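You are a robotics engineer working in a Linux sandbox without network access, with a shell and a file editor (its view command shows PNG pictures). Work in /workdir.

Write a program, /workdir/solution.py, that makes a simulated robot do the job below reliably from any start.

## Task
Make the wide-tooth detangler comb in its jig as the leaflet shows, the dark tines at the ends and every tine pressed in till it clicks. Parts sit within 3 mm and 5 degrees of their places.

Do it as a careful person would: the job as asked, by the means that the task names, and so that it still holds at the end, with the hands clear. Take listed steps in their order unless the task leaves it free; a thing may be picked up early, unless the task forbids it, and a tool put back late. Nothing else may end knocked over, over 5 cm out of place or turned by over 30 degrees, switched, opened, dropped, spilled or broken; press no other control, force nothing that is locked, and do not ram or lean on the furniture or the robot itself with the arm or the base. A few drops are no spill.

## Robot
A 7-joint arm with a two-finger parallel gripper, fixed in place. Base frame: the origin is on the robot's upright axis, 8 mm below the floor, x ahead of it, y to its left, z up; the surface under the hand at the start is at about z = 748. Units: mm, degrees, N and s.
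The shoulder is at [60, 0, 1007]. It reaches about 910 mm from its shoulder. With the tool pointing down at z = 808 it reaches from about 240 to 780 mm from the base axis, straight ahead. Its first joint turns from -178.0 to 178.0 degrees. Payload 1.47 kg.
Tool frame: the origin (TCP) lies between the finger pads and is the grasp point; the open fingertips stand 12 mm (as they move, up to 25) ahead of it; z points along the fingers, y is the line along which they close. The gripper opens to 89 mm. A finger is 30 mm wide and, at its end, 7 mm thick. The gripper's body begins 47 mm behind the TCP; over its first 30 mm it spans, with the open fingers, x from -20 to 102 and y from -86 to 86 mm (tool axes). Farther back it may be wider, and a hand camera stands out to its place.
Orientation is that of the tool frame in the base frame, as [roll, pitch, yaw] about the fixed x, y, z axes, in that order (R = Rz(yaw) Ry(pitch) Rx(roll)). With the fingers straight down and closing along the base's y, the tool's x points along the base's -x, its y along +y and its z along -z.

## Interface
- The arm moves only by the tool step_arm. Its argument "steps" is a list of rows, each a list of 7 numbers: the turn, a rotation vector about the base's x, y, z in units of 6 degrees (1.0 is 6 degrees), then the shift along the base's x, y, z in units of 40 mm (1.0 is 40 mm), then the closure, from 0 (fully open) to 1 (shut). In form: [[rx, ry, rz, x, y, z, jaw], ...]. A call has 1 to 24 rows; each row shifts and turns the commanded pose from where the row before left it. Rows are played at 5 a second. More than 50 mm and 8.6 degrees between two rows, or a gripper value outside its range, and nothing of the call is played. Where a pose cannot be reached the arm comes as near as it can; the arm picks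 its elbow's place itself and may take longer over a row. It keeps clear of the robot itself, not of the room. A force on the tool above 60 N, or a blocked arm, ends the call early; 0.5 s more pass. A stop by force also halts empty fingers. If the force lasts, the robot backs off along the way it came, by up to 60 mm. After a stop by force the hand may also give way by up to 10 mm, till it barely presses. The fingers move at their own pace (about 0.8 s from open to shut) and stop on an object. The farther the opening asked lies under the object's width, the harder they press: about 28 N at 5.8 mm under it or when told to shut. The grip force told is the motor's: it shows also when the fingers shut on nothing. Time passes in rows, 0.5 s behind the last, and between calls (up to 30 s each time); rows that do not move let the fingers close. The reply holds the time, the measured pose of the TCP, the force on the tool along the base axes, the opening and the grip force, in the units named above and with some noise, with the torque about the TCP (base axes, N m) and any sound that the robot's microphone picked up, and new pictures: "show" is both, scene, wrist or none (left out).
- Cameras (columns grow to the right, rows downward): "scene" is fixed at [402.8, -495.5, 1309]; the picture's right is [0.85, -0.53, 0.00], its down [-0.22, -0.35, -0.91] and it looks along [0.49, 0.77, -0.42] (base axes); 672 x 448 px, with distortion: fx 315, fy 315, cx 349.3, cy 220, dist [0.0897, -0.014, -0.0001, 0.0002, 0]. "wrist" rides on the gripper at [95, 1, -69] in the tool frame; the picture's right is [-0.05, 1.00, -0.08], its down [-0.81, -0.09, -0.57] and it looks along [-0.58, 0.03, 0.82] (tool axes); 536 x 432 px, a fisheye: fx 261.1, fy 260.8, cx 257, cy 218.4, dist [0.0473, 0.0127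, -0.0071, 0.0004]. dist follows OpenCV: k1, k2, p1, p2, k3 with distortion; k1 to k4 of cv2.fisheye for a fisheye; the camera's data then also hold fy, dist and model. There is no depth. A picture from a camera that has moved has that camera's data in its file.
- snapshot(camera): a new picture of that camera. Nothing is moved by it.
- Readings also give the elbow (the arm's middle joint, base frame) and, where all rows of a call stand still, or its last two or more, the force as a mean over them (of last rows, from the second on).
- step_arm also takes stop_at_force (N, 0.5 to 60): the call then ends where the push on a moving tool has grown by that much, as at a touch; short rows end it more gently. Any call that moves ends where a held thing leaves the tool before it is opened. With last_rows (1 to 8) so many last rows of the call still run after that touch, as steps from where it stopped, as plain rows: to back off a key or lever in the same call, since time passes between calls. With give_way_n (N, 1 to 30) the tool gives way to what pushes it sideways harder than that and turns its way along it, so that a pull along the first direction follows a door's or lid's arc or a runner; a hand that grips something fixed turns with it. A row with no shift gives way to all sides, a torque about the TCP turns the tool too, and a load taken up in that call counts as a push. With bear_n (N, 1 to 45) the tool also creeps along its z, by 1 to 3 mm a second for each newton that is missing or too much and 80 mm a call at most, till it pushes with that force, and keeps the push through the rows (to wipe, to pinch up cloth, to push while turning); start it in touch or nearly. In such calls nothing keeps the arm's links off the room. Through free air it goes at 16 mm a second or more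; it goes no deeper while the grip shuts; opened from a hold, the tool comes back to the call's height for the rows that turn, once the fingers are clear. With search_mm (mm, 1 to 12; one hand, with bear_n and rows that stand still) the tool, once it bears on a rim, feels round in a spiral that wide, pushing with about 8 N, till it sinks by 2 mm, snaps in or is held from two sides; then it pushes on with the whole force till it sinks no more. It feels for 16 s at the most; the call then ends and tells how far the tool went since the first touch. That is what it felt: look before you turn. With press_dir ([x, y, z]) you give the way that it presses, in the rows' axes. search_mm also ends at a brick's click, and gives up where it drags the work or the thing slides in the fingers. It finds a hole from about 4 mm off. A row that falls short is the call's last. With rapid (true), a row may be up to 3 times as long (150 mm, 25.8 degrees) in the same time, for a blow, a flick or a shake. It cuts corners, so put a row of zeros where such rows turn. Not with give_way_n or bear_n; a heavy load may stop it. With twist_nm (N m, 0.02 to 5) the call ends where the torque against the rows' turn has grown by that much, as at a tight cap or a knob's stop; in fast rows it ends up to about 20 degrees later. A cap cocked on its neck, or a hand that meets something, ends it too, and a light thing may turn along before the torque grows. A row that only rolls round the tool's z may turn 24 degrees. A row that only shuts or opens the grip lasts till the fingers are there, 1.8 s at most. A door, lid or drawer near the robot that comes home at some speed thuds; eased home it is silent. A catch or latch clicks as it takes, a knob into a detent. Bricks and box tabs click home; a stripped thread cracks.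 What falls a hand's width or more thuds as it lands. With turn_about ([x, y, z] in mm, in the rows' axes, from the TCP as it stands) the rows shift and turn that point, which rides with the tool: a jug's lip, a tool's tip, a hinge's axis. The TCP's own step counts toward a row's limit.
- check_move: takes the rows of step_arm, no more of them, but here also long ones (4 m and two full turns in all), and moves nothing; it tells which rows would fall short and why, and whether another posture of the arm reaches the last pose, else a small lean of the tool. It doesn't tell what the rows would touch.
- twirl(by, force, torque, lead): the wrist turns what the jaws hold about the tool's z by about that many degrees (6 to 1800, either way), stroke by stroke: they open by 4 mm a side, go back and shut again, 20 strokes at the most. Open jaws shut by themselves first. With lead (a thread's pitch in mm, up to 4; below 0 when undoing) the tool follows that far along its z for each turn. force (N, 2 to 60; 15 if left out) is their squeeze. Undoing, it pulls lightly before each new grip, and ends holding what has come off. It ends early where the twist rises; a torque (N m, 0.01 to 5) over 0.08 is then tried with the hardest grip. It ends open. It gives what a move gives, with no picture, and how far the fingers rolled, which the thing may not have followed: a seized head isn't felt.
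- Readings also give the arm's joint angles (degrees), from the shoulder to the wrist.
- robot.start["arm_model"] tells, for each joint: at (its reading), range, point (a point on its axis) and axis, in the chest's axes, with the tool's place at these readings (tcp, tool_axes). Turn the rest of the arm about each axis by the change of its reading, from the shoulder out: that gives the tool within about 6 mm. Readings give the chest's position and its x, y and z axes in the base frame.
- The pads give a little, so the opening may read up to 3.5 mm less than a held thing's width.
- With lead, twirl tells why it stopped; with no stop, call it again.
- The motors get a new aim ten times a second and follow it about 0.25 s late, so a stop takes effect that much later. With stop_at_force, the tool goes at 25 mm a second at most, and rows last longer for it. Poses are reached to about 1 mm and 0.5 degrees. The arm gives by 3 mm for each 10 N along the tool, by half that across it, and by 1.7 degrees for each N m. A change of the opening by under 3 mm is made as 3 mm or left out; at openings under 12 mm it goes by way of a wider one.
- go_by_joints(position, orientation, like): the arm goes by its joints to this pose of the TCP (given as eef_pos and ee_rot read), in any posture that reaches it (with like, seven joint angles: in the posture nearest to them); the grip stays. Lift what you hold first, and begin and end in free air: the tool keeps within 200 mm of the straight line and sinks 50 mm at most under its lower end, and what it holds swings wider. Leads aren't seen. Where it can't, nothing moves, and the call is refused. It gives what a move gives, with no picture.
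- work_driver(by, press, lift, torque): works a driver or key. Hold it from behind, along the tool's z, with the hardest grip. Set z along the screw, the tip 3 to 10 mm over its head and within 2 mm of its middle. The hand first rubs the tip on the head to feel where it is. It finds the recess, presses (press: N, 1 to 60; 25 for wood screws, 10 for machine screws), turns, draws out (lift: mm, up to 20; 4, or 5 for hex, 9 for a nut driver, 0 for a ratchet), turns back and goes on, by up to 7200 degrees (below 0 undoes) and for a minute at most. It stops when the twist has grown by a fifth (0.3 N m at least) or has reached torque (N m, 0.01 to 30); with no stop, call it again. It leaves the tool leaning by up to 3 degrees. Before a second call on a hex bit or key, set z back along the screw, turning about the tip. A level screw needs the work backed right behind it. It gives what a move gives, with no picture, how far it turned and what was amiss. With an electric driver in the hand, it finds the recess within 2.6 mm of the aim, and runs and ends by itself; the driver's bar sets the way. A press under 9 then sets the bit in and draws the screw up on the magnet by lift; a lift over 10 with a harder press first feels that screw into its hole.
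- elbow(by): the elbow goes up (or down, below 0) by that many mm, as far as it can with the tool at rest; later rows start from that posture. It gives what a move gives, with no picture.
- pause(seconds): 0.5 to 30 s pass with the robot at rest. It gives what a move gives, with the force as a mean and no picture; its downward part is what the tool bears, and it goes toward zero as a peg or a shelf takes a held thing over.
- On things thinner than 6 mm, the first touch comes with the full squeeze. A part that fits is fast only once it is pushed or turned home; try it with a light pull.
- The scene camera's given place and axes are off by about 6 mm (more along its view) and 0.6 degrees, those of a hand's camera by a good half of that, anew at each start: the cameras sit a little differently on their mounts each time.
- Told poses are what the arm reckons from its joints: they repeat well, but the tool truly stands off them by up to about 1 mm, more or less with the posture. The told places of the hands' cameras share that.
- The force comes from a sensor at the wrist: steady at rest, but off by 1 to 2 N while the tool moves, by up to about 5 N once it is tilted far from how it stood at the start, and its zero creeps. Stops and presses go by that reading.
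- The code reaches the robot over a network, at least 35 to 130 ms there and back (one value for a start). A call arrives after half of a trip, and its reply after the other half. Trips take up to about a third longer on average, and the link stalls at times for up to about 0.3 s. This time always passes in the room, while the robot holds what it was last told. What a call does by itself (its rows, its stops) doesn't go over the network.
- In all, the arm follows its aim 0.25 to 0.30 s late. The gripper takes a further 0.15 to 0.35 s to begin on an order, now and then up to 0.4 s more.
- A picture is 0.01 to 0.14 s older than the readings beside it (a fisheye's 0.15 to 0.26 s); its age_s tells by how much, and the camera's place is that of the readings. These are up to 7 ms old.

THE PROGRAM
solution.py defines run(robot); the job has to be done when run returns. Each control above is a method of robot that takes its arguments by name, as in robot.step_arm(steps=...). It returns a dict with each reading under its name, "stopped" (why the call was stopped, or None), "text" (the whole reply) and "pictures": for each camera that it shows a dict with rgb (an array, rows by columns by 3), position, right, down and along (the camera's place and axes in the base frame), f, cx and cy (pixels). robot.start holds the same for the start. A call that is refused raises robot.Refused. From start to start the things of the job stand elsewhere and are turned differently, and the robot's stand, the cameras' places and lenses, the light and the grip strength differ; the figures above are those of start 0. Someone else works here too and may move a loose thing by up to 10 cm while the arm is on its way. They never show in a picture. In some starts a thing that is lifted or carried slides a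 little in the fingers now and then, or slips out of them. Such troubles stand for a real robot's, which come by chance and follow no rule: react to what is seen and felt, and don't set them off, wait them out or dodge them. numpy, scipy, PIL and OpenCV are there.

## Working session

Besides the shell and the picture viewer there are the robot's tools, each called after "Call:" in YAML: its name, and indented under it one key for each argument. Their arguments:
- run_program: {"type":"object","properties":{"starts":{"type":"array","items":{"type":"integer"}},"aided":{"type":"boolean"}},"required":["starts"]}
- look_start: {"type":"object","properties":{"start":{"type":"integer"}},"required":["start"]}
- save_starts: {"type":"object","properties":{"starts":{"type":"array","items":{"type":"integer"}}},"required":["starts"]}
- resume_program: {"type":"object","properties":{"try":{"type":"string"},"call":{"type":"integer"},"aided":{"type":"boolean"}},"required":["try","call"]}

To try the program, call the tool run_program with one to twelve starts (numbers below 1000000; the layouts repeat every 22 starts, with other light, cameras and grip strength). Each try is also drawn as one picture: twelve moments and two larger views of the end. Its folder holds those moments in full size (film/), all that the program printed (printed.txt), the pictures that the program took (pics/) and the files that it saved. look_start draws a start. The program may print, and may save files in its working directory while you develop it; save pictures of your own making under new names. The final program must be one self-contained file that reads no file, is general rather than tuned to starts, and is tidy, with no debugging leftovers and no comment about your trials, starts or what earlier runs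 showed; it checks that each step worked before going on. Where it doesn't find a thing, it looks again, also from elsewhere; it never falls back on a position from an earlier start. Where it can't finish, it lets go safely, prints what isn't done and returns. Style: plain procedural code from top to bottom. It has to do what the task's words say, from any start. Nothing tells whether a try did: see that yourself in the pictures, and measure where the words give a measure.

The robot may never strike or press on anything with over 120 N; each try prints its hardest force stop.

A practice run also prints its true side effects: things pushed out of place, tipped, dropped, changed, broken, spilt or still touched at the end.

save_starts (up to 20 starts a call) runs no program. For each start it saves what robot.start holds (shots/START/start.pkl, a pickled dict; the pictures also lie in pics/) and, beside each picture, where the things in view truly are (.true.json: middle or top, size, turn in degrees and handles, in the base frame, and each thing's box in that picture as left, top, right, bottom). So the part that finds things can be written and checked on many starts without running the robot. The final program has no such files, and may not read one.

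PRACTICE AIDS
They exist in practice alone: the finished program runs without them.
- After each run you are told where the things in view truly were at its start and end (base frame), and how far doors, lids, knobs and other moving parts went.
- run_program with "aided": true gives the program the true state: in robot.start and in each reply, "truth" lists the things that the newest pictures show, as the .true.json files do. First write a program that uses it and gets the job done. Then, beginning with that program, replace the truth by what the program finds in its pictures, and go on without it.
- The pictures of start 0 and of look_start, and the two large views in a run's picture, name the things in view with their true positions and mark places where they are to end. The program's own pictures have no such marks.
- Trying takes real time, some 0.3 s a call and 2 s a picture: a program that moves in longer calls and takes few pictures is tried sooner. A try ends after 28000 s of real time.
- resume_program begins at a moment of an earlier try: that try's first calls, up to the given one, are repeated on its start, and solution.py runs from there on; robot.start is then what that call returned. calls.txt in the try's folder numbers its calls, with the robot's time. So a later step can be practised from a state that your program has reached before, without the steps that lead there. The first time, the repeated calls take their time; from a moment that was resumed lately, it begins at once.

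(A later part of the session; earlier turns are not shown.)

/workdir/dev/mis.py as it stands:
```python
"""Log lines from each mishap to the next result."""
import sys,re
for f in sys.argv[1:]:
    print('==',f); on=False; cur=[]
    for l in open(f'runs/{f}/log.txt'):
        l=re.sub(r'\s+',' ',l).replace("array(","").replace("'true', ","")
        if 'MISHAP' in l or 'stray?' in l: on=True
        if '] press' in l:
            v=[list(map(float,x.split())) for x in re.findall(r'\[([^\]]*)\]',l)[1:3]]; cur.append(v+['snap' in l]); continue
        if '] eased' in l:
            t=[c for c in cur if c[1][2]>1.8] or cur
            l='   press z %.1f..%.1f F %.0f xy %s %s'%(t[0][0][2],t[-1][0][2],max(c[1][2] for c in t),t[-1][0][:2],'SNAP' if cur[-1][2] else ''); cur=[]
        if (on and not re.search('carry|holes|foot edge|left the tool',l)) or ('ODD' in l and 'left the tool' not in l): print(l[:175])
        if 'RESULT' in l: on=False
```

Call:
run_program:
  starts: [28,29,30,32,33,34,35,36,37,45]
  aided: false

```text
start 28: the program ran to its end; ended at 1173 s after 972 calls; force stops 0; side effects: none; picture: runs/036_start28/film.png
truly, at the start (base frame, mm): comb spine middle [448.0, 184.0, 745.0], turned 133.0 degrees; end tine middle [642.0, 475.0, 772.0], turned -88.0 degrees; comb tine middle [517.0, 471.0, 770.0], turned -88.0 degrees; comb tine middle [559.0, 472.0, 770.0], turned -88.0 degrees; comb tine middle [600.0, 473.0, 770.0], turned -88.0 degrees; comb tine middle [530.0, 71.0, 770.0], turned -88.0 degrees; comb tine middle [614.0, 74.0, 770.0], turned -88.0 degrees; comb tine middle [656.0, 75.0, 770.0], turned -88.0 degrees; end tine middle [572.0, 72.0, 772.0], turned -88.0 degrees; dial middle [-85.0, 351.0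, 892.0], turned to 0.0 degrees (shut 0.0, open 355.0); utensil pot middle [-75.0, 451.0, 883.0], turned -60.0 degrees; kitchen timer middle [-85.0, 351.0, 861.0], turned -114.0 degrees
truly, at the end (base frame, mm): comb spine middle [586.0, 272.0, 753.0], turned -88.0 degrees; end tine middle [642.0, 475.0, 772.0], turned -88.0 degrees; comb tine middle [585.0, 305.0, 783.0], turned -10.0 degrees; comb tine middle [586.0, 290.0, 783.0], turned -8.0 degrees; comb tine middle [585.0, 276.0, 784.0], turned 152.0 degrees; comb tine middle [584.0, 350.0, 784.0], turned -88.0 degrees; comb tine middle [585.0, 320.0, 783.0], turned -88.0 degrees; comb tine middle [584.0, 335.0, 783.0], turned -128.0 degrees; end tine middle [583.0, 365.0, 785.0], turned -178.0 degrees; comb leaflet middle [844.0, 267.0, 876.0], turned -88.0 degrees; lavender roller bottle middle [619.0, -17.0, 767.0], turned -66.0 degrees
truly, parts that move: dial turns from 0 (shut) to 355 (open) degrees: 0 at the start, 0 to 0 on the way, 0 at the end
spine: the fingers didn't get the part
tine 7: the part slipped out of the fingers
tine 7: it didn't click
tine 7: it didn't click
tine 7: it didn't click
tine 7: it didn't click
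tine 7: it didn't click
tine 7: it didn't click
tine 7: it didn't click
tine 7: it didn't click
tine 7: it didn't click
tine 7: it didn't click
tine 7: it didn't click
not done: tine 7 wouldn't go in; the spine is in the jig, and 2 of 8 tines remain to be fitted

start 29: the program ran to its end; ended at 517 s after 383 calls; force stops 0; side effects: none; picture: runs/036_start29/film.png
truly, at the start (base frame, mm): comb spine middle [676.0, 196.0, 743.0], turned -91.0 degrees; end tine middle [552.0, 27.0, 768.0], turned -86.0 degrees; comb tine middle [526.0, 426.0, 766.0], turned -86.0 degrees; comb tine middle [566.0, 428.0, 766.0], turned -86.0 degrees; comb tine middle [646.0, 434.0, 766.0], turned -86.0 degrees; comb tine middle [606.0, 431.0, 766.0], turned -86.0 degrees; comb tine middle [592.0, 29.0, 766.0], turned -86.0 degrees; comb tine middle [672.0, 34.0, 766.0], turned -86.0 degrees; end tine middle [632.0, 32.0, 768.0], turned -86.0 degrees
truly, at the end (base frame, mm): comb spine middle [599.0, 230.0, 751.0], turned -86.0 degrees; end tine middle [593.0, 318.0, 781.0], turned -46.0 degrees; comb tine middle [596.0, 275.0, 779.0], turned -8.0 degrees; comb tine middle [597.0, 261.0, 779.0], turned -7.0 degrees; comb tine middle [598.0, 233.0, 779.0], turned -74.0 degrees; comb tine middle [598.0, 247.0, 779.0], turned -7.0 degrees; comb tine middle [595.0, 290.0, 779.0], turned -43.0 degrees; comb tine middle [594.0, 304.0, 779.0], turned -127.0 degrees; end tine middle [599.0, 218.0, 781.0], turned -86.0 degrees; comb leaflet middle [825.0, 258.0, 863.0], turned -82.0 degrees; lavender roller bottle middle [607.0, -81.0, 765.0], turned -82.0 degrees; jojoba roller bottle middle [484.0, -58.0, 765.0], turned -53.0 degrees
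done: the spine is in its jig and all eight tines have clicked in

start 30: the program ran to its end; ended at 834 s after 646 calls; force stops 0; side effects: none; picture: runs/036_start30/film.png
truly, at the start (base frame, mm): comb spine middle [40.0, -465.0, 751.0], turned -67.0 degrees; end tine middle [532.0, -473.0, 777.0], turned -166.0 degrees; comb tine middle [522.0, -434.0, 775.0], turned -166.0 degrees; comb tine middle [542.0, -512.0, 775.0], turned -166.0 degrees; comb tine middle [552.0, -552.0, 775.0], turned -166.0 degrees; comb tine middle [135.0, -533.0, 775.0], turned -166.0 degrees; comb tine middle [155.0, -612.0, 775.0], turned -166.0 degrees; comb tine middle [165.0, -651.0, 775.0], turned -166.0 degrees; end tine middle [145.0, -572.0, 777.0], turned -166.0 degrees; stirring rod middle [421.0, 76.0, 928.0], turned -149.0 degrees; utensil pot middle [439.0, 86.0, 888.0], turned -149.0 degrees; dial middle [283.0, 130.0, 898.0], turned to 0.0 degrees (shut 0.0, open 355.0); kitchen timer middle [283.0, 130.0, 867.0], turned 128.0 degrees
truly, at the end (base frame, mm): comb spine middle [343.0, -542.0, 759.0], turned -166.0 degrees; end tine middle [430.0, -520.0, 789.0], turned -96.0 degrees; comb tine middle [416.0, -523.0, 788.0], turned -166.0 degrees; comb tine middle [361.0, -538.0, 789.0], turned 89.0 degrees; comb tine middle [346.0, -541.0, 787.0], turned -155.0 degrees; comb tine middle [374.0, -534.0, 788.0], turned -125.0 degrees; comb tine middle [388.0, -531.0, 787.0], turned 154.0 degrees; comb tine middle [402.0, -527.0, 787.0], turned 154.0 degrees; end tine middle [332.0, -545.0, 790.0], turned 3.0 degrees; comb leaflet middle [314.0, -787.0, 867.0], turned -171.0 degrees; lavender roller bottle middle [47.0, -660.0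, 775.0], turned 135.0 degrees; jojoba roller bottle middle [4.0, -565.0, 775.0], turned -125.0 degrees
truly, parts that move: dial turns from 0 (shut) to 355 (open) degrees: 0 at the start, 0 to 0 on the way, 0 at the end
spine: the part slipped out of the fingers
tine 6: the part slipped out of the fingers
tine 6: the part slipped out of the fingers
tine 8: the part slipped out of the fingers
tine 8: the fingers didn't get the part
done: the spine is in its jig and all eight tines have clicked in

start 32: the program ran to its end; ended at 564 s after 462 calls; force stops 0; side effects: none; picture: runs/036_start32/film.png
truly, at the start (base frame, mm): comb spine middle [592.0, 177.0, 760.0], turned 101.0 degrees; end tine middle [633.0, -127.0, 787.0], turned -105.0 degrees; comb tine middle [651.0, 282.0, 785.0], turned -105.0 degrees; comb tine middle [693.0, 271.0, 785.0], turned -105.0 degrees; comb tine middle [777.0, 248.0, 785.0], turned -105.0 degrees; comb tine middle [549.0, -105.0, 785.0], turned -105.0 degrees; comb tine middle [591.0, -116.0, 785.0], turned -105.0 degrees; comb tine middle [735.0, 259.0, 785.0], turned -105.0 degrees; end tine middle [675.0, -138.0, 787.0], turned -105.0 degrees; jojoba roller bottle middle [464.0, -192.0, 779.0], turned -118.0 degrees; lavender roller bottle middle [557.0, -244.0, 779.0], turned -104.0 degrees; rosemary roller bottle middle [502.0, -312.0, 779.0], turned -57.0 degrees; green roller ball middle [443.0, -370.0, 765.0], turned -105.0 degrees; rosehip roller bottle middle [634.0, -307.0, 779.0], turned -129.0 degrees; yellow roller ball middle [432.0, -413.0, 765.0], turned -105.0 degrees
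truly, at the end (base frame, mm): comb spine middle [663.0, 71.0, 768.0], turned -105.0 degrees; end tine middle [659.0, 59.0, 801.0], turned -105.0 degrees; comb tine middle [671.0, 104.0, 799.0], turned -106.0 degrees; comb tine middle [675.0, 119.0, 799.0], turned 180.0 degrees; comb tine middle [663.0, 74.0, 799.0], turned -90.0 degrees; comb tine middle [683.0, 149.0, 799.0], turned -60.0 degrees; comb tine middle [679.0, 134.0, 799.0], turned -63.0 degrees; comb tine middle [667.0, 89.0, 799.0], turned -77.0 degrees; end tine middle [687.0, 164.0, 801.0], turned -148.0 degrees; comb leaflet middle [924.0, 56.0, 889.0], turned -101.0 degrees; jojoba roller bottle middle [464.0, -192.0, 779.0], turned -118.0 degrees; lavender roller bottle middle [557.0, -244.0, 779.0], turned -104.0 degrees
spine: it didn't sink into the jig
done: the spine is in its jig and all eight tines have clicked in

start 33: the program ran to its end; ended at 578 s after 450 calls; force stops 0; side effects: none; picture: runs/036_start33/film.png
truly, at the start (base frame, mm): comb spine middle [711.0, 181.0, 751.0], turned 84.0 degrees; end tine middle [637.0, 399.0, 779.0], turned -91.0 degrees; comb tine middle [547.0, 401.0, 777.0], turned -91.0 degrees; comb tine middle [592.0, 400.0, 777.0], turned -91.0 degrees; comb tine middle [682.0, 398.0, 777.0], turned -91.0 degrees; comb tine middle [538.0, 1.0, 777.0], turned -91.0 degrees; comb tine middle [628.0, -1.0, 777.0], turned -91.0 degrees; comb tine middle [583.0, 0.0, 777.0], turned -91.0 degrees; end tine middle [673.0, -2.0, 779.0], turned -91.0 degrees; rosemary roller bottle middle [492.0, -212.0, 770.0], turned -65.0 degrees; jojoba roller bottle middle [557.0, -164.0, 770.0], turned -72.0 degrees; green roller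 ball middle [499.0, -281.0, 756.0], turned -91.0 degrees; rosehip roller bottle middle [622.0, -208.0, 770.0], turned -63.0 degrees; lavender roller bottle middle [609.0, -56.0, 770.0], turned -136.0 degrees; yellow roller ball middle [498.0, -325.0, 756.0], turned -91.0 degrees
truly, at the end (base frame, mm): comb spine middle [609.0, 200.0, 760.0], turned -91.0 degrees; end tine middle [609.0, 185.0, 794.0], turned -102.0 degrees; comb tine middle [610.0, 234.0, 791.0], turned -91.0 degrees; comb tine middle [610.0, 218.0, 791.0], turned -91.0 degrees; comb tine middle [610.0, 202.0, 792.0], turned -2.0 degrees; comb tine middle [611.0, 283.0, 791.0], turned -50.0 degrees; comb tine middle [611.0, 267.0, 791.0], turned -140.0 degrees; comb tine middle [611.0, 250.0, 791.0], turned -90.0 degrees; end tine middle [612.0, 299.0, 793.0], turned -134.0 degrees; comb leaflet middle [873.0, 175.0, 864.0], turned -90.0 degrees; lavender roller bottle middle [609.0, -56.0, 770.0], turned -136.0 degrees
truly, parts that move: dial turns from 0 (shut) to 355 (open) degrees: 0 at the start, 0 to 0 on the way, 0 at the end
spine: it didn't sink into the jig
done: the spine is in its jig and all eight tines have clicked in

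start 34: the program ran to its end; ended at 462 s after 363 calls; force stops 0; side effects: none; picture: runs/036_start34/film.png
truly, at the start (base frame, mm): comb spine middle [284.0, 197.0, 753.0], turned 67.0 degrees; end tine middle [338.0, 169.0, 779.0], turned -3.0 degrees; comb tine middle [330.0, 44.0, 777.0], turned -3.0 degrees; comb tine middle [333.0, 86.0, 777.0], turned -3.0 degrees; comb tine middle [335.0, 127.0, 777.0], turned -3.0 degrees; comb tine middle [730.0, 20.0, 777.0], turned -3.0 degrees; comb tine middle [735.0, 104.0, 777.0], turned -3.0 degrees; comb tine middle [737.0, 146.0, 777.0], turned -3.0 degrees; end tine middle [732.0, 62.0, 779.0], turned -3.0 degrees; comb leaflet middle [606.0, 332.0, 865.0], turned 6.0 degrees
truly, at the end (base frame, mm): comb spine middle [533.0, 95.0, 761.0], turned -3.0 degrees; end tine middle [441.0, 101.0, 793.0], turned -43.0 degrees; comb tine middle [486.0, 98.0, 791.0], turned -2.0 degrees; comb tine middle [471.0, 99.0, 791.0], turned -45.0 degrees; comb tine middle [456.0, 100.0, 790.0], turned -44.0 degrees; comb tine middle [531.0, 95.0, 791.0], turned 37.0 degrees; comb tine middle [516.0, 96.0, 790.0], turned -45.0 degrees; comb tine middle [501.0, 97.0, 791.0], turned -43.0 degrees; end tine middle [545.0, 95.0, 792.0], turned -5.0 degrees; comb leaflet middle [606.0, 332.0, 865.0], turned 6.0 degrees; jojoba roller bottle middle [788.0, -31.0, 774.0], turned 60.0 degrees; lavender roller bottle middle [832.0, 25.0, 774.0], turned -64.0 degrees; rosemary roller bottle middle [878.0, 52.0, 774.0], turned 16.0 degrees; rosehip roller bottle middle [897.0, 116.0, 774.0], turned 51.0 degrees
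done: the spine is in its jig and all eight tines have clicked in

start 35: the program ran to its end; ended at 499 s after 383 calls; force stops 0; side effects: none; picture: runs/036_start35/film.png
truly, at the start (base frame, mm): comb spine middle [483.0, 74.0, 748.0], turned -9.0 degrees; end tine middle [753.0, 232.0, 773.0], turned -104.0 degrees; comb tine middle [634.0, 261.0, 771.0], turned -104.0 degrees; comb tine middle [674.0, 252.0, 771.0], turned -104.0 degrees; comb tine middle [540.0, -128.0, 771.0], turned -104.0 degrees; comb tine middle [713.0, 242.0, 771.0], turned -104.0 degrees; comb tine middle [619.0, -147.0, 771.0], turned -104.0 degrees; comb tine middle [580.0, -137.0, 771.0], turned -104.0 degrees; end tine middle [659.0, -156.0, 773.0], turned -104.0 degrees; jojoba roller bottle middle [455.0, -226.0, 768.0], turned -103.0 degrees; lavender roller bottle middle [601.0, -215.0, 768.0], turned -76.0 degrees
truly, at the end (base frame, mm): comb spine middle [646.0, 52.0, 755.0], turned -104.0 degrees; end tine middle [643.0, 40.0, 786.0], turned -93.0 degrees; comb tine middle [653.0, 83.0, 784.0], turned -24.0 degrees; comb tine middle [650.0, 69.0, 784.0], turned -24.0 degrees; comb tine middle [657.0, 97.0, 784.0], turned -103.0 degrees; comb tine middle [647.0, 54.0, 784.0], turned -13.0 degrees; comb tine middle [664.0, 125.0, 784.0], turned -144.0 degrees; comb tine middle [660.0, 111.0, 784.0], turned -145.0 degrees; end tine middle [667.0, 139.0, 786.0], turned -144.0 degrees; comb leaflet middle [922.0, 18.0, 865.0], turned -104.0 degrees; lavender roller bottle middle [601.0, -215.0, 768.0], turned -76.0 degrees; rosehip roller bottle middle [634.0, -283.0, 768.0], turned -82.0 degrees; jojoba roller bottle middle [455.0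, -226.0, 768.0], turned -103.0 degrees
done: the spine is in its jig and all eight tines have clicked in

start 36: the program ran to its end; ended at 1084 s after 838 calls; force stops 0; side effects: none; picture: runs/036_start36/film.png
truly, at the start (base frame, mm): comb spine middle [448.0, 251.0, 747.0], turned -54.0 degrees; end tine middle [627.0, 393.0, 773.0], turned -91.0 degrees; comb tine middle [544.0, 394.0, 771.0], turned -91.0 degrees; comb tine middle [585.0, 394.0, 771.0], turned -91.0 degrees; comb tine middle [668.0, 393.0, 771.0], turned -91.0 degrees; comb tine middle [581.0, -6.0, 771.0], turned -91.0 degrees; comb tine middle [623.0, -7.0, 771.0], turned -91.0 degrees; comb tine middle [664.0, -7.0, 771.0], turned -91.0 degrees; end tine middle [540.0, -6.0, 773.0], turned -91.0 degrees; jojoba roller bottle middle [498.0, -61.0, 766.0], turned -110.0 degrees; lavender roller bottle middle [574.0, -138.0, 766.0], turned -73.0 degrees; rosemary roller bottle middle [567.0, -215.0, 766.0], turned -149.0 degrees; rosehip roller bottle middle [698.0, -190.0, 766.0], turned -114.0 degrees; green roller ball middle [499.0, -291.0, 752.0], turned -91.0 degrees; yellow roller ball middle [499.0, -334.0, 752.0], turned -91.0 degrees
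truly, at the end (base frame, mm): comb spine middle [604.0, 194.0, 755.0], turned -91.0 degrees; end tine middle [604.0, 182.0, 786.0], turned -90.0 degrees; comb tine middle [604.0, 225.0, 784.0], turned 62.0 degrees; comb tine middle [604.0, 211.0, 784.0], turned -14.0 degrees; comb tine middle [603.0, 196.0, 785.0], turned -15.0 degrees; comb tine middle [604.0, 240.0, 784.0], turned -90.0 degrees; comb tine middle [604.0, 255.0, 784.0], turned -131.0 degrees; comb tine middle [604.0, 270.0, 784.0], turned 78.0 degrees; end tine middle [605.0, 284.0, 786.0], turned -50.0 degrees; comb leaflet middle [850.0, 267.0, 872.0], turned -84.0 degrees; jojoba roller bottle middle [498.0, -61.0, 766.0], turned -110.0 degrees; lavender roller bottle middle [574.0, -138.0, 766.0], turned -73.0 degrees
tine 2: the tine didn't find its hole
tine 2: it didn't click
tine 5: the part slipped out of the fingers
tine 7: it slid in the fingers
done: the spine is in its jig and all eight tines have clicked in

start 37: the program ran to its end; ended at 617 s after 459 calls; force stops 0; side effects: none; picture: runs/036_start37/film.png
truly, at the start (base frame, mm): comb spine middle [361.0, -65.0, 759.0], turned -37.0 degrees; end tine middle [656.0, -37.0, 784.0], turned -94.0 degrees; comb tine middle [577.0, -31.0, 782.0], turned -94.0 degrees; comb tine middle [607.0, 368.0, 782.0], turned -94.0 degrees; comb tine middle [687.0, 362.0, 782.0], turned -94.0 degrees; comb tine middle [567.0, 371.0, 782.0], turned -94.0 degrees; comb tine middle [647.0, 365.0, 782.0], turned -94.0 degrees; comb tine middle [616.0, -34.0, 782.0], turned -94.0 degrees; end tine middle [537.0, -28.0, 784.0], turned -94.0 degrees; jojoba roller bottle middle [491.0, -169.0, 781.0], turned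 -108.0 degrees; lavender roller bottle middle [564.0, -128.0, 781.0], turned -112.0 degrees; green roller ball middle [476.0, -302.0, 766.0], turned -94.0 degrees; rosemary roller bottle middle [535.0, -271.0, 781.0], turned -66.0 degrees; yellow roller ball middle [472.0, -350.0, 766.0], turned -94.0 degrees; rosehip roller bottle middle [670.0, -202.0, 781.0], turned -105.0 degrees
truly, at the end (base frame, mm): comb spine middle [611.0, 168.0, 766.0], turned -94.0 degrees; end tine middle [611.0, 156.0, 797.0], turned -95.0 degrees; comb tine middle [617.0, 241.0, 795.0], turned -54.0 degrees; comb tine middle [614.0, 199.0, 795.0], turned -16.0 degrees; comb tine middle [612.0, 170.0, 796.0], turned -94.0 degrees; comb tine middle [615.0, 213.0, 795.0], turned -15.0 degrees; comb tine middle [612.0, 184.0, 795.0], turned -48.0 degrees; comb tine middle [616.0, 227.0, 795.0], turned -54.0 degrees; end tine middle [618.0, 256.0, 797.0], turned -55.0 degrees; comb leaflet middle [840.0, 237.0, 886.0], turned -104.0 degrees; lavender roller bottle middle [564.0, -128.0, 781.0], turned -112.0 degrees; jojoba roller bottle middle [491.0, -169.0, 781.0], turned -108.0 degrees
tine 6: the part slipped out of the fingers
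done: the spine is in its jig and all eight tines have clicked in

start 45: the program ran to its end; ended at 464 s after 355 calls; force stops 0; side effects: none; picture: runs/036_start45/film.png
truly, at the start (base frame, mm): comb spine middle [574.0, -6.0, 748.0], turned -164.0 degrees; end tine middle [767.0, 30.0, 776.0], turned -8.0 degrees; comb tine middle [371.0, 85.0, 774.0], turned -8.0 degrees; comb tine middle [773.0, 75.0, 774.0], turned -8.0 degrees; comb tine middle [389.0, 219.0, 774.0], turned -8.0 degrees; comb tine middle [377.0, 130.0, 774.0], turned -8.0 degrees; comb tine middle [779.0, 119.0, 774.0], turned -8.0 degrees; comb tine middle [785.0, 164.0, 774.0], turned -8.0 degrees; end tine middle [383.0, 174.0, 776.0], turned -8.0 degrees; comb leaflet middle [565.0, 350.0, 863.0], turned -14.0 degrees
truly, at the end (base frame, mm): comb spine middle [578.0, 125.0, 756.0], turned -8.0 degrees; end tine middle [479.0, 139.0, 791.0], turned 52.0 degrees; comb tine middle [511.0, 134.0, 789.0], turned 33.0 degrees; comb tine middle [543.0, 130.0, 789.0], turned 92.0 degrees; comb tine middle [495.0, 136.0, 789.0], turned -48.0 degrees; comb tine middle [527.0, 132.0, 788.0], turned 33.0 degrees; comb tine middle [559.0, 128.0, 789.0], turned 110.0 degrees; comb tine middle [574.0, 126.0, 788.0], turned 110.0 degrees; end tine middle [591.0, 123.0, 790.0], turned -21.0 degrees; comb leaflet middle [565.0, 350.0, 863.0], turned -14.0 degrees; lavender roller bottle middle [866.0, 145.0, 768.0], turned -15.0 degrees; jojoba roller bottle middle [858.0, -11.0, 768.0], turned -22.0 degrees; rosemary roller bottle middle [930.0, 39.0, 768.0], turned -29.0 degrees
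truly, parts that move: dial turns from 0 (shut) to 355 (open) degrees: 0 at the start, 0 to 0 on the way, 0 at the end
done: the spine is in its jig and all eight tines have clicked in
```

```bash
cd /workdir && python3 dev/mis.py 036_start28 | head -120
```

```text
== 036_start28
[32] MISHAP the fingers didn't get the part [-90. 136. 35.] 
[39] follow 8.0 8 6.44 
[39] spine grip (8.364214600684178, 0, 0.0, 0.0) 
[44] follow 8.0 8 6.37 
[44] over spine [461.07 244.96 755.45 -51.81 -0.09] None 
[48] gap 16.0 15.83 [ 0.05 -0.18 0.25] 28.1 
[49] follow 7.53 4 5.86 
[49] held spine [ 0. 0.45 -0.68] [0.26 0.07] -0.23 None 
[55] follow 8.0 5 6.24 
[55] held spine [-0.83 -0.13 -0.85] [-0.29 -0.33] -0.36 None 
[63] spine down [-0.74 0.24 8.56] [-1.1 -0.5 -0.1] 
[64] spine rubbed [-0.99 0.13 3.05] [-0.4 -2. 1.3] 
[69] follow 8.0 5 6.21 
[69] held spine [ 0.21 -0.3 -0.09] [-0.13 0.15] 0.09 None 
[77] spine down [-0.07 -0.48 9.39] [-0.1 -0.4 -0.1] 
[78] spine rubbed [-0.65 -0.22 2.95] [ 0.1 -2.4 0.6] 
[83] follow 8.0 5 6.38 
[83] held spine [ 0.59 -0.08 -0.43] [ 0.04 -0.01] 0.18 None 
[91] spine down [-0.36 -0.22 6.95] [ 0.2 -0.1 -0.8] 
[92] spine rubbed [-0.19 0.29 2.78] [ 1.2 -0.5 -0.1] 
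[99] follow 8.0 8 7.2 
[106] spine off [0.76 0.32 1.15] [0.07 0.21] 
[106] RESULT spine 
[332] MISHAP the part slipped out of the fingers [109. 59. 80.] 
[338] stray? [52. 83. 5.] 
[345] fit tine light [52.11 83.45 4.81] [22.97 -0.39] level 0.4 None 
[345] contrast 1.44 [ 894. 1313.] 
[345] flat ease 8.0 
   press z -0.1..-0.1 F 4 xy [0.06, 0.02] 
[369] ground 0.74 
[370] gap 9.4 9.06 [-0.41 0.69 3.85] 27.8 
[374] foot [0.1 2.15] None 58.0 [ 7.48 0. 45.88] 
   press z -4.2..-4.2 F 9 xy [-0.34, -0.35] 
   press z -3.8..-4.3 F 12 xy [0.44, -0.72] 
[410] nudge [-1.53 1.67 -0.23] 
   press z 2.1..1.3 F 37 xy [2.27, 2.83] 
[452] MISHAP it didn't click [ -5. 4. 105.] 
[457] stray? [ 2. 0. 24.] 
[464] fit tine light [71.86 -0.61 4.47] [-12.3 0. ] level 0.44 None 
[464] contrast 0.9 [0. 0.] 
[464] fit tine light [ 1.35 1.69 47.1 ] [104.92 -92.73] level 0.47 None 
[464] contrast 1.15 [219. 249.] 
   press z 1.9..0.9 F 39 xy [-3.56, -2.06] 
[506] MISHAP it didn't click [-10. -2. 105.] 
[511] stray? [ 2. 0. 24.] 
[518] fit tine light [44.67 -0.92 4.48] [-11.47 0.01] level 0.46 None 
[518] contrast 0.9 [0. 0.] 
[518] fit tine light [ 0.35 0.94 48.25] [-11.79 -84.72] level 0.45 None 
[518] contrast 1.17 [242. 281.] 
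   press z 2.1..1.4 F 36 xy [0.69, 1.39] 
[558] MISHAP it didn't click [ -6. 3. 105.] 
[563] stray? [ 2. 0. 24.] 
[570] fit tine light [28.6 7.48 18.48] [161.67 32.69] level 0.47 None 
[570] contrast 0.73 [40. 63.] 
[570] fit tine light [ 0.33 2.27 47.54] [ 10.74 -86.37] level 0.45 None 
[570] contrast 1.14 [231. 273.] 
   press z 1.8..1.4 F 37 xy [1.32, 2.41] 
[609] MISHAP it didn't click [ -5. 4. 105.] 
[614] stray? [ 2. 0. 24.] 
[621] fit tine light [61.24 -3.32 4.49] [185.93 0. ] level 0.46 None 
[621] contrast 0.92 [0. 0.] 
[621] fit tine light [ 0.46 2.6 46.93] [ 37.41 -89.29] level 0.46 None 
[621] contrast 1.11 [216. 256.] 
   press z 1.7..1.4 F 37 xy [2.13, 3.18] 
[660] MISHAP it didn't click [ -4. 4. 105.] 
[665] stray? [ 2. 0. 24.] 
[672] fit tine light [26.74 10.33 22.06] [-11.21 -43.35] level 0.47 None 
[672] contrast 0.84 [ 68. 111.] 
[672] fit tine light [ 1.25 1.74 47.45] [ 86.22 -94.04] level 0.46 None 
[672] contrast 1.18 [220. 254.] 
   press z 1.8..0.6 F 37 xy [-0.38, -0.48] 
[713] MISHAP it didn't click [ -7. 1. 105.] 
[718] stray? [ 2. 0. 24.] 
[725] fit tine light [27.47 6.98 19.09] [159.48 34.94] level 0.47 None 
[725] contrast 0.78 [44. 63.] 
[725] fit tine light [ 1.38 3.04 47.12] [ 16.11 -86.02] level 0.46 None 
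[725] contrast 1.11 [223. 258.] 
   press z 1.9..1.2 F 37 xy [1.67, 1.39] 
[765] MISHAP it didn't click [ -5. 3. 105.] 
[770] stray? [ 2. 0. 24.] 
[777] fit tine light [52.75 0.87 4.48] [166.53 0.02] level 0.44 None 
[777] contrast 0.89 [0. 0.] 
[777] fit tine light [ 0.77 1.76 47.29] [ 80.03 -93.62] level 0.46 None 
[777] contrast 1.18 [229. 263.] 
   press z 1.8..1.1 F 36 xy [1.75, 2.44] 
[815] MISHAP it didn't click [ -5. 4. 105.] 
[821] stray? [ 2. 0. 24.] 
[828] fit tine light [27.72 9.51 20.39] [-14.08 -40.43] level 0.4 None 
[828] contrast 0.86 [ 72. 103.] 
[828] fit tine light [ 1.61 1.37 46.58] [ 87.88 -95.55] level 0.45 None 
[828] contrast 1.18 [210. 234.] 
   press z 1.7..0.9 F 36 xy [1.41, 2.8] 
[867] MISHAP it didn't click [ -6. 4. 105.] 
[872] stray? [ 2. 0. 24.] 
[879] fit tine light [ 1.92 2.74 47.24] [ 8.2 -89.97] level 0.44 None 
[879] contrast 1.14 [220. 248.] 
   press z 1.8..1.1 F 38 xy [1.57, 2.88] 
[918] MISHAP it didn't click [ -5. 4. 105.] 
[923] stray? [ 2. 0. 24.] 
[930] fit tine light [28.16 10.24 21.92] [-12.85 -41.87] level 0.42 None 
[930] contrast 0.85 [ 78. 109.] 
[930] fit tine light [ 2.27 1.96 46.52] [ 69.38 -91.76] level 0.47 None 
[930] contrast 1.13 [208. 235.] 
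   press z 1.9..1.4 F 36 xy [2.33, 2.88] 
[969] MISHAP it didn't click [ -4. 4. 105.] 
```

View /workdir/runs/036_start28/film.png

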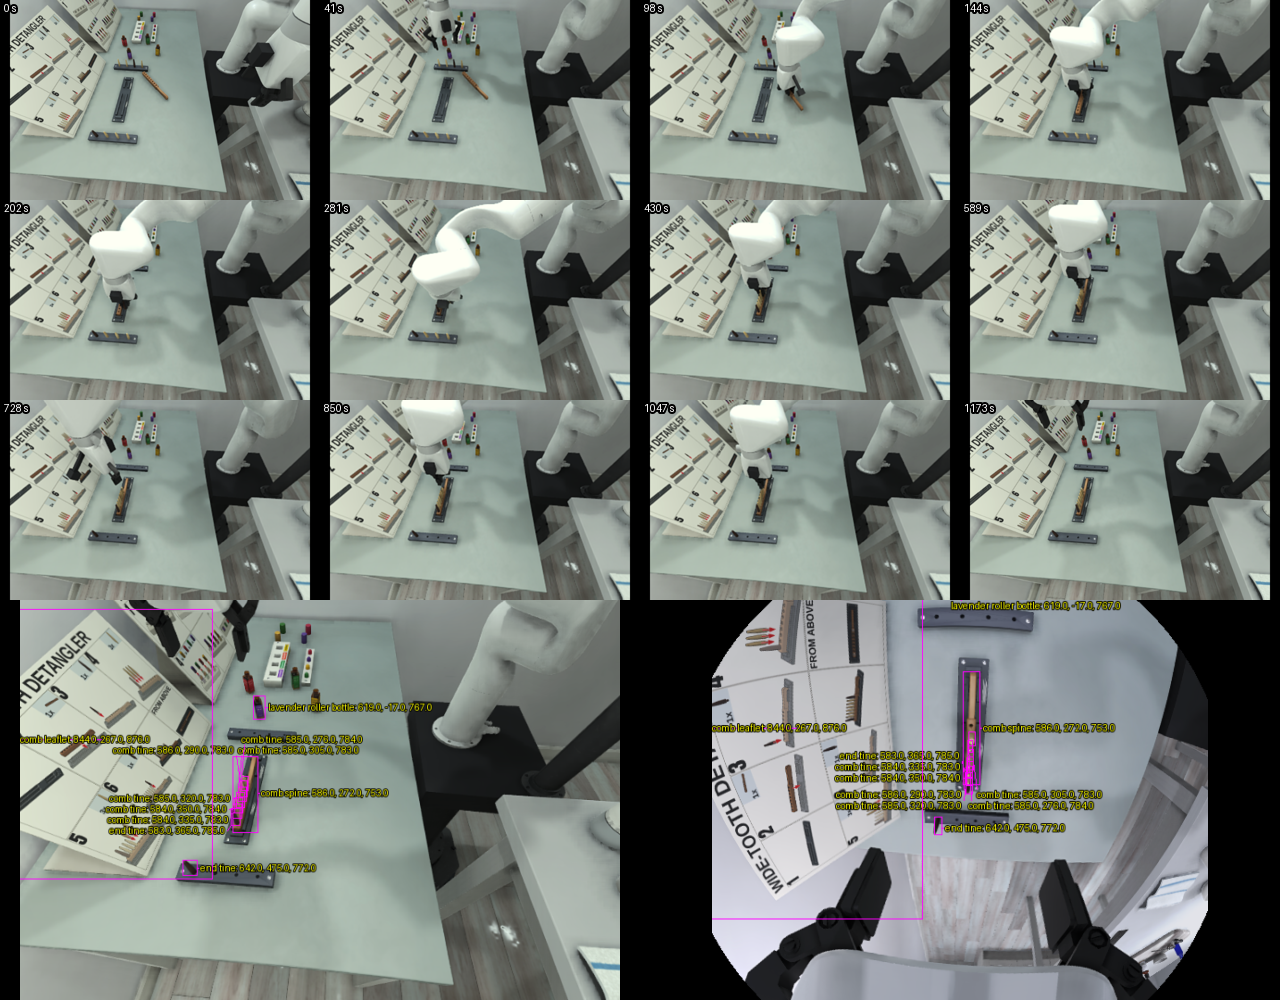

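```bash
cd /workdir && awk -F'[][]' '$2>=255 && $2<=452' runs/036_start28/log.txt | sed 's/  */ /g' | cut -c1-150; grep -n -i "heard\|snap" runs/036_start28/calls.txt | head -20; sed -n '395,415p' runs/036_start28/calls.txt | cut -c1-200
```

```text
[255] carry [156. 71. 62.] 0
[256] carry [156. 71. 62.] 0
[257] carry [28. 50. 79.] 0
[262] holes [0.24 0.09 0. ] 0.1 4 None
[262] foot edge 0.14
[262] foot [-0.4 0.8] None 20.0 [-8.91 0. 42.15]
[269] press [ 0.22 -0.28 2.71] [0. 0. 0.] 9.0 
[270] press [ 0.32 -0.19 1.41] [-0.08 -0.07 -0.16] 9.0 
[271] press [ 0.11 -0.38 -0.29] [-0.28 0.04 0.34] 9.0 
[272] press [ 0.18 -0.58 -1.27] [-0.18 0.14 0.74] 9.0 
[273] press [ 0.2 -0.15 -2.07] [-0.11 -0.97 1.64] 9.0 
[274] press [-0. -0.07 -3.57] [-0.2 -0.46 2.44] 9.0 
[275] press [ 0.28 0.07 -4.45] [-0.22 -1.06 3.94] 9.0 
[276] press [ 0.45 -0.03 -5.34] [ 0.49 -0.79 4.84] 9.0 
[277] press [ 0.15 0.08 -7.14] [ 0.8 -0.7 4.44] 9.0 
[278] press [ 0.25 0.08 -8.84] [ 0.7 -0.69 5.04] 9.0 snap
[279] eased [1.17 0.62 0.54] 3.57 5.27
[280] RESULT 4 0 [44.3, 38.2, -17.9, 94.6, 14.9, 49.0, 108.7]
[280] TAKE light [558.46 472.94 739.47] cost 9.6 heading -80.0 tilt 0.0
[291] gap 9.4 9.06 [ 0.2 -0.16 0.1 ] 28.1
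[292] carry [157. 29. 63.] 0
[293] carry [157. 63. 63.] 0
[294] carry [14. 50. 79.] 0
[298] holes [0.84 0.31 0. ] 0.09 3 None
[298] foot edge 0.14
[298] foot [0.2 0.35] None 20.0 [-8.23 0. 42.95]
[305] press [0.03 0.09 3.26] [0. 0. 0.] 9.0 
[306] press [0.13 0.09 1.16] [-0.24 0.3 0.24] 9.0 
[307] press [-0.27 0.1 -0.04] [-0.55 0.01 0.34] 9.0 
[308] press [-0.17 0.1 -1.54] [-0.54 0.31 1.64] 9.0 
[309] press [-0.07 -0. -2.64] [-0.53 0.51 2.64] 9.0 
[310] press [-0.2 0.1 -4.02] [-0.91 1.22 4.34] 9.0 
[311] press [-0.24 0.09 -4.49] [0.07 0.49 4.94] 9.0 
[312] press [ 0.04 0.08 -5.68] [-0.22 1. 6.04] 9.0 
[313] press [-0.36 -0.07 -6.88] [ 0.33 -0.62 6.04] 9.0 
[314] press [-0.35 0.23 -8.68] [ 0.13 -0.71 6.24] 9.0 snap
[315] eased [-0.49 0.65 2.74] 2.64 6.04
[316] RESULT 5 0 [49.6, 39.0, -25.6, 95.6, 20.4, 50.1, 103.5]
[316] TAKE light [600.09 474.4 739.47] cost 11.6 heading -80.0 tilt 2.0
[327] gap 9.4 9.06 [ 0.31 -0.21 0.39] 28.0
[328] carry [156. -11. 63.] 0
[329] carry [156. 64. 63.] 0
[330] carry [-0. 50. 79.] 0
[332] ODD 464.7 ['stopped in row 12: the held thing left the tool; the commanded pose is now the measured one'] [29.0, 34.0, 10.8, 97.2, -2.6, 47.6, -
[332] MISHAP the part slipped out of the fingers [109. 59. 80.]
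[338] stray? [52. 83. 5.]
[345] fit tine light [52.11 83.45 4.81] [22.97 -0.39] level 0.4 None
[345] contrast 1.44 [ 894. 1313.]
[345] flat ease 8.0
[356] press [-0.84 -0.05 16.06] [0. 0. 0.] 20.7 
[357] press [ 0.67 0.2 13.56] [ 0.11 -0.05 -0.08] 20.7 
[358] press [-0.54 0.04 12.76] [0.02 0.15 0.02] 20.7 
[359] press [ 0.47 0.31 11.46] [0.02 0.25 0.02] 20.7 
[360] press [-0.25 -0.27 9.16] [ 0.01 0.05 -0.18] 20.7 
[361] press [-0.53 0.14 7.96] [-0.19 0.06 0.02] 20.7 
[362] press [0.46 0.01 6.76] [-0.38 0.16 0.02] 20.7 
[363] press [ 0.53 -1. 5.56] [0.11 0.05 0.22] 20.7 
[364] press [-0.34 -0.17 3.56] [0.01 0.05 0.02] 20.7 
[365] press [-0.24 -0.17 2.56] [0.11 0.05 0.12] 20.7 
[366] press [0.67 0.1 0.66] [ 0.11 -0.05 -0.08] 20.7 
[367] press [0.16 0.02 0.16] [0.71 0.13 1.12] 20.7 
[368] press [ 0.06 0.02 -0.14] [-0.15 1.16 4.22] 20.3 
[369] eased [-0.65 -0.09 2.72] 0.14 0.0
[369] ground 0.74
[370] gap 9.4 9.06 [-0.41 0.69 3.85] 27.8
[371] carry [15. 50. 76.] 0
[374] holes [0.37 0.07 0. ] 0.02 2 None
[374] foot edge 0.26
[374] foot [0.1 2.15] None 58.0 [ 7.48 0. 45.88]
[381] press [0.44 1.03 2.88] [0. 0. 0.] 9.4 
[382] press [-0.51 -0.13 1.78] [ 0.12 0.09 -0.5 ] 9.4 
[383] press [0.11 0.34 0.28] [-0.17 0.3 -0.5 ] 9.4 
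[384] press [-0.16 0.18 -1.86] [-0.28 0.1 -0.5 ] 9.4 
[385] press [-0.34 -0.01 -2.72] [-0.08 -0.01 -0.3 ] 9.4 
[386] press [-0.41 -0.18 -4.26] [-1.98 0.16 0.7 ] 9.4 
[387] press [-0.46 -0.25 -4.22] [-2.84 1.29 3.4 ] 9.4 
[388] press [-0.33 -0.21 -4.25] [-2.94 1.09 5.8 ] 9.4 
[389] press [-0.34 -0.35 -4.17] [-3.39 2.71 9. ] 9.4 
[390] eased [ 0.51 -0.48 -0.2 ] 4.22 -0.06
[396] press [0.05 0.78 3.15] [0. 0. 0.] 9.4 
[397] press [ 0.2 -0.53 1.25] [ 0.2 -0.23 0.6 ] 9.4 
[398] press [ 0.51 -0.17 0.83] [ 0.87 -1.25 1.3 ] 9.4 
[399] press [ 0.49 -0.03 -1.27] [ 1.88 -0.99 1.1 ] 9.4 
[400] press [ 0.52 -0.3 -2.03] [ 2.46 -1.61 1.8 ] 9.4 
[401] press [ 0.58 0.23 -3.67] [ 2.59 -0.61 1.4 ] 9.4 
[402] press [ 0.51 -0.19 -3.79] [ 3. -0.33 3. ] 9.4 
[403] press [ 0.38 -0.62 -4.21] [ 2.8 -0.32 5.6 ] 9.4 
[404] press [ 0.4 -0.76 -4.29] [ 3.05 -1.83 7.6 ] 9.4 
[405] press [ 0.38 -0.65 -4.35] [ 3.66 -1.55 9. ] 9.4 
[406] press [ 0.44 -0.72 -4.33] [ 3.55 -1.75 11.5 ] 9.4 
[407] eased [-0.78 1.01 3. ] 3.79 0.54
[410] nudge [-1.53 1.67 -0.23]
[420] press [ 0.2 0.06 10.19] [0. 0. 0.] 0.0 
[421] press [0.11 0.26 9.09] [ 0.01 0.22 -0.02] 0.0 
[422] press [-1.19 0.21 6.99] [-0.09 0.32 -0.52] 0.0 
[423] press [ 0.38 -0.55 5.69] [ 0. 0.12 -0.12] 0.0 
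[424] press [0.22 0.56 4.79] [-0.19 0.23 -0.22] 0.0 
[425] press [0.02 0.47 2.79] [-0.19 0.33 -0.22] 0.0 
[426] press [ 0.22 -0.74 2.3 ] [-0.09 0.32 0.68] 0.0 
[427] press [-0.42 -0.3 2.12] [0.1 0.12 2.78] 0.0 
[428] press [-0.23 -0.75 2.12] [-0.39 0.33 5.38] 0.0 
[429] press [-0.18 -0.65 2.03] [-0.7 0.04 7.58] 0.0 
[430] press [ 0.35 -1.01 1.85] [-0.69 0.24 10.28] 0.0 
[431] press [ 0.18 -0.11 1.85] [-0.03 -0.78 11.98] 0.0 
[432] press [ 0.18 -0.05 1.75] [-0.5 -0.06 15.08] 0.0 
[433] press [ 0.42 -0.1 1.76] [-0.87 0.85 17.88] 0.0 
[434] press [ 0.37 -0.12 1.68] [-0.28 0.53 20.18] 0.0 
[435] press [ 0.4 -0.47 1.7 ] [-0.65 1.34 22.88] 0.0 
[436] press [ 0.09 -0.48 1.63] [ 0.1 0.12 24.78] 0.0 
[437] press [ 0.09 -0.48 1.63] [-0.29 0.43 24.98] 0.0 
[438] press [ 0.17 -0.94 1.63] [-1.05 1.46 26.68] 0.0 
[439] press [ 0.46 -1.25 1.53] [-1.61 -0.12 27.38] 0.0 
[440] press [ 0.99 -0.5 1.54] [-1.46 -1.83 27.68] 0.0 
[441] press [1.32 1.93 1.85] [-0.56 -1.76 27.38] 0.0 
[442] press [1.17 2.11 1.67] [ 0.86 -1.21 28.48] 0.0 
[443] press [-0.3 1.67 1.78] [ 0.74 0.99 29.28] 0.0 
[444] press [-1.85 0.28 1.48] [ 0.92 3.29 31.28] 0.0 
[445] press [-1.19 -3.66 1.48] [ 0.33 0.81 32.08] 0.0 
[446] press [-1.04 -3.97 1.47] [-0.93 -0.75 31.98] 0.0 
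[447] press [-0.63 -2.44 1.45] [-3.15 -1.37 33.08] 0.0 
[448] press [ 1.52 -1.22 1.86] [-3.68 -2.35 33.78] 0.0 
[449] press [2.76 1.93 1.61] [-1.18 -2.14 34.88] 0.0 
[450] press [2.84 3.1 1.52] [ 0.85 -1.41 34.68] 0.0 
[451] press [2.27 2.83 1.33] [ 1.68 2.36 37.18] 0.0 
[452] eased [-0.22 -0.3 1.28] -2.12 0.78
[452] MISHAP it didn't click [ -5. 4. 105.]
395 542.4 s step_arm
396 543.4 s step_arm
397 544.2 s step_arm
398 544.9 s step_arm
399 545.7 s step_arm
400 546.5 s step_arm
401 547.3 s step_arm
402 548.1 s step_arm
403 548.9 s step_arm
404 549.7 s step_arm
405 550.5 s step_arm
406 551.3 s step_arm
407 552.3 s step_arm
408 553.6 s step_arm
409 554.7 s step_arm
410 555.9 s step_arm
411 557.3 s step_arm
412 558.7 s step_arm
413 560.8 s step_arm
414 562.4 s step_arm
415 563.2 s step_arm
```

```bash
cd /workdir && cat dev/mont.py; ls runs/036_start28/ | tr '\n' ' ' | cut -c1-900
```

```text
"""Montage of program pictures: mont.py out run:call[:along,front,h,half] ..."""
import sys,pickle,cv2,numpy as np
sys.path.insert(0,'/workdir/dev'); from sol import *
tiles=[]
for a in sys.argv[2:]:
    w=a.split(':'); import glob
    n=int(w[1])
    while not glob.glob('runs/%s/p%03d.pkl'%(w[0],n)): n-=1
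    p,j=pickle.load(open('runs/%s/p%03d.pkl'%(w[0],n),'rb')); im=p['rgb'][...,::-1]
    if len(w)>2:
        *q,h=map(float,w[2].split(',')); c=project(p,j['mount'],at(j['fixture'],*q))
        im=cv2.getRectSubPix(np.ascontiguousarray(im),(int(2*h*1.24),int(2*h)),tuple(map(float,c)))
    im=cv2.resize(im,(536,432),interpolation=cv2.INTER_CUBIC); cv2.putText(im,'%s:%d'%(w[0][4:],n),(5,20),0,0.6,(0,0,255),2); tiles.append(im)
while len(tiles)%3 and len(tiles)>3: tiles.append(tiles[0]*0)
cv2.imwrite(sys.argv[1],np.vstack([np.hstack(tiles[i:i+3]) for i in range(0,len(tiles),3)]))
calls.txt film film.png joints.txt log.txt p005.pkl p007.pkl p009.pkl p011.pkl p013.pkl p015.pkl p017.pkl p019.pkl p022.pkl p027.pkl p035.pkl p039.pkl p044.pkl p049.pkl p055.pkl p069.pkl p083.pkl p096.pkl p099.pkl p101.pkl p104.pkl p106.pkl p121.pkl p156.pkl p191.pkl p225.pkl p262.pkl p298.pkl p338.pkl p340.pkl p343.pkl p345.pkl p374.pkl p457.pkl p459.pkl p462.pkl p464.pkl p511.pkl p513.pkl p516.pkl p518.pkl p563.pkl p565.pkl p568.pkl p570.pkl p614.pkl p616.pkl p619.pkl p621.pkl p665.pkl p667.pkl p670.pkl p672.pkl p718.pkl p720.pkl p723.pkl p725.pkl p770.pkl p772.pkl p775.pkl p777.pkl p821.pkl p823.pkl p826.pkl p828.pkl p872.pkl p874.pkl p877.pkl p879.pkl p923.pkl p925.pkl p928.pkl p930.pkl pics printed.txt solution.py 
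```

```bash
cd /workdir && R=036_start28 && python3 dev/mont.py dev/m.png $R:340:52,83,5,45 $R:343:52,83,5,45 $R:345:52,83,5,45 $R:374:-8,50,45,70 $R:459:10,0,50,50 $R:462:10,0,50,50
```

```text
(no output)
```

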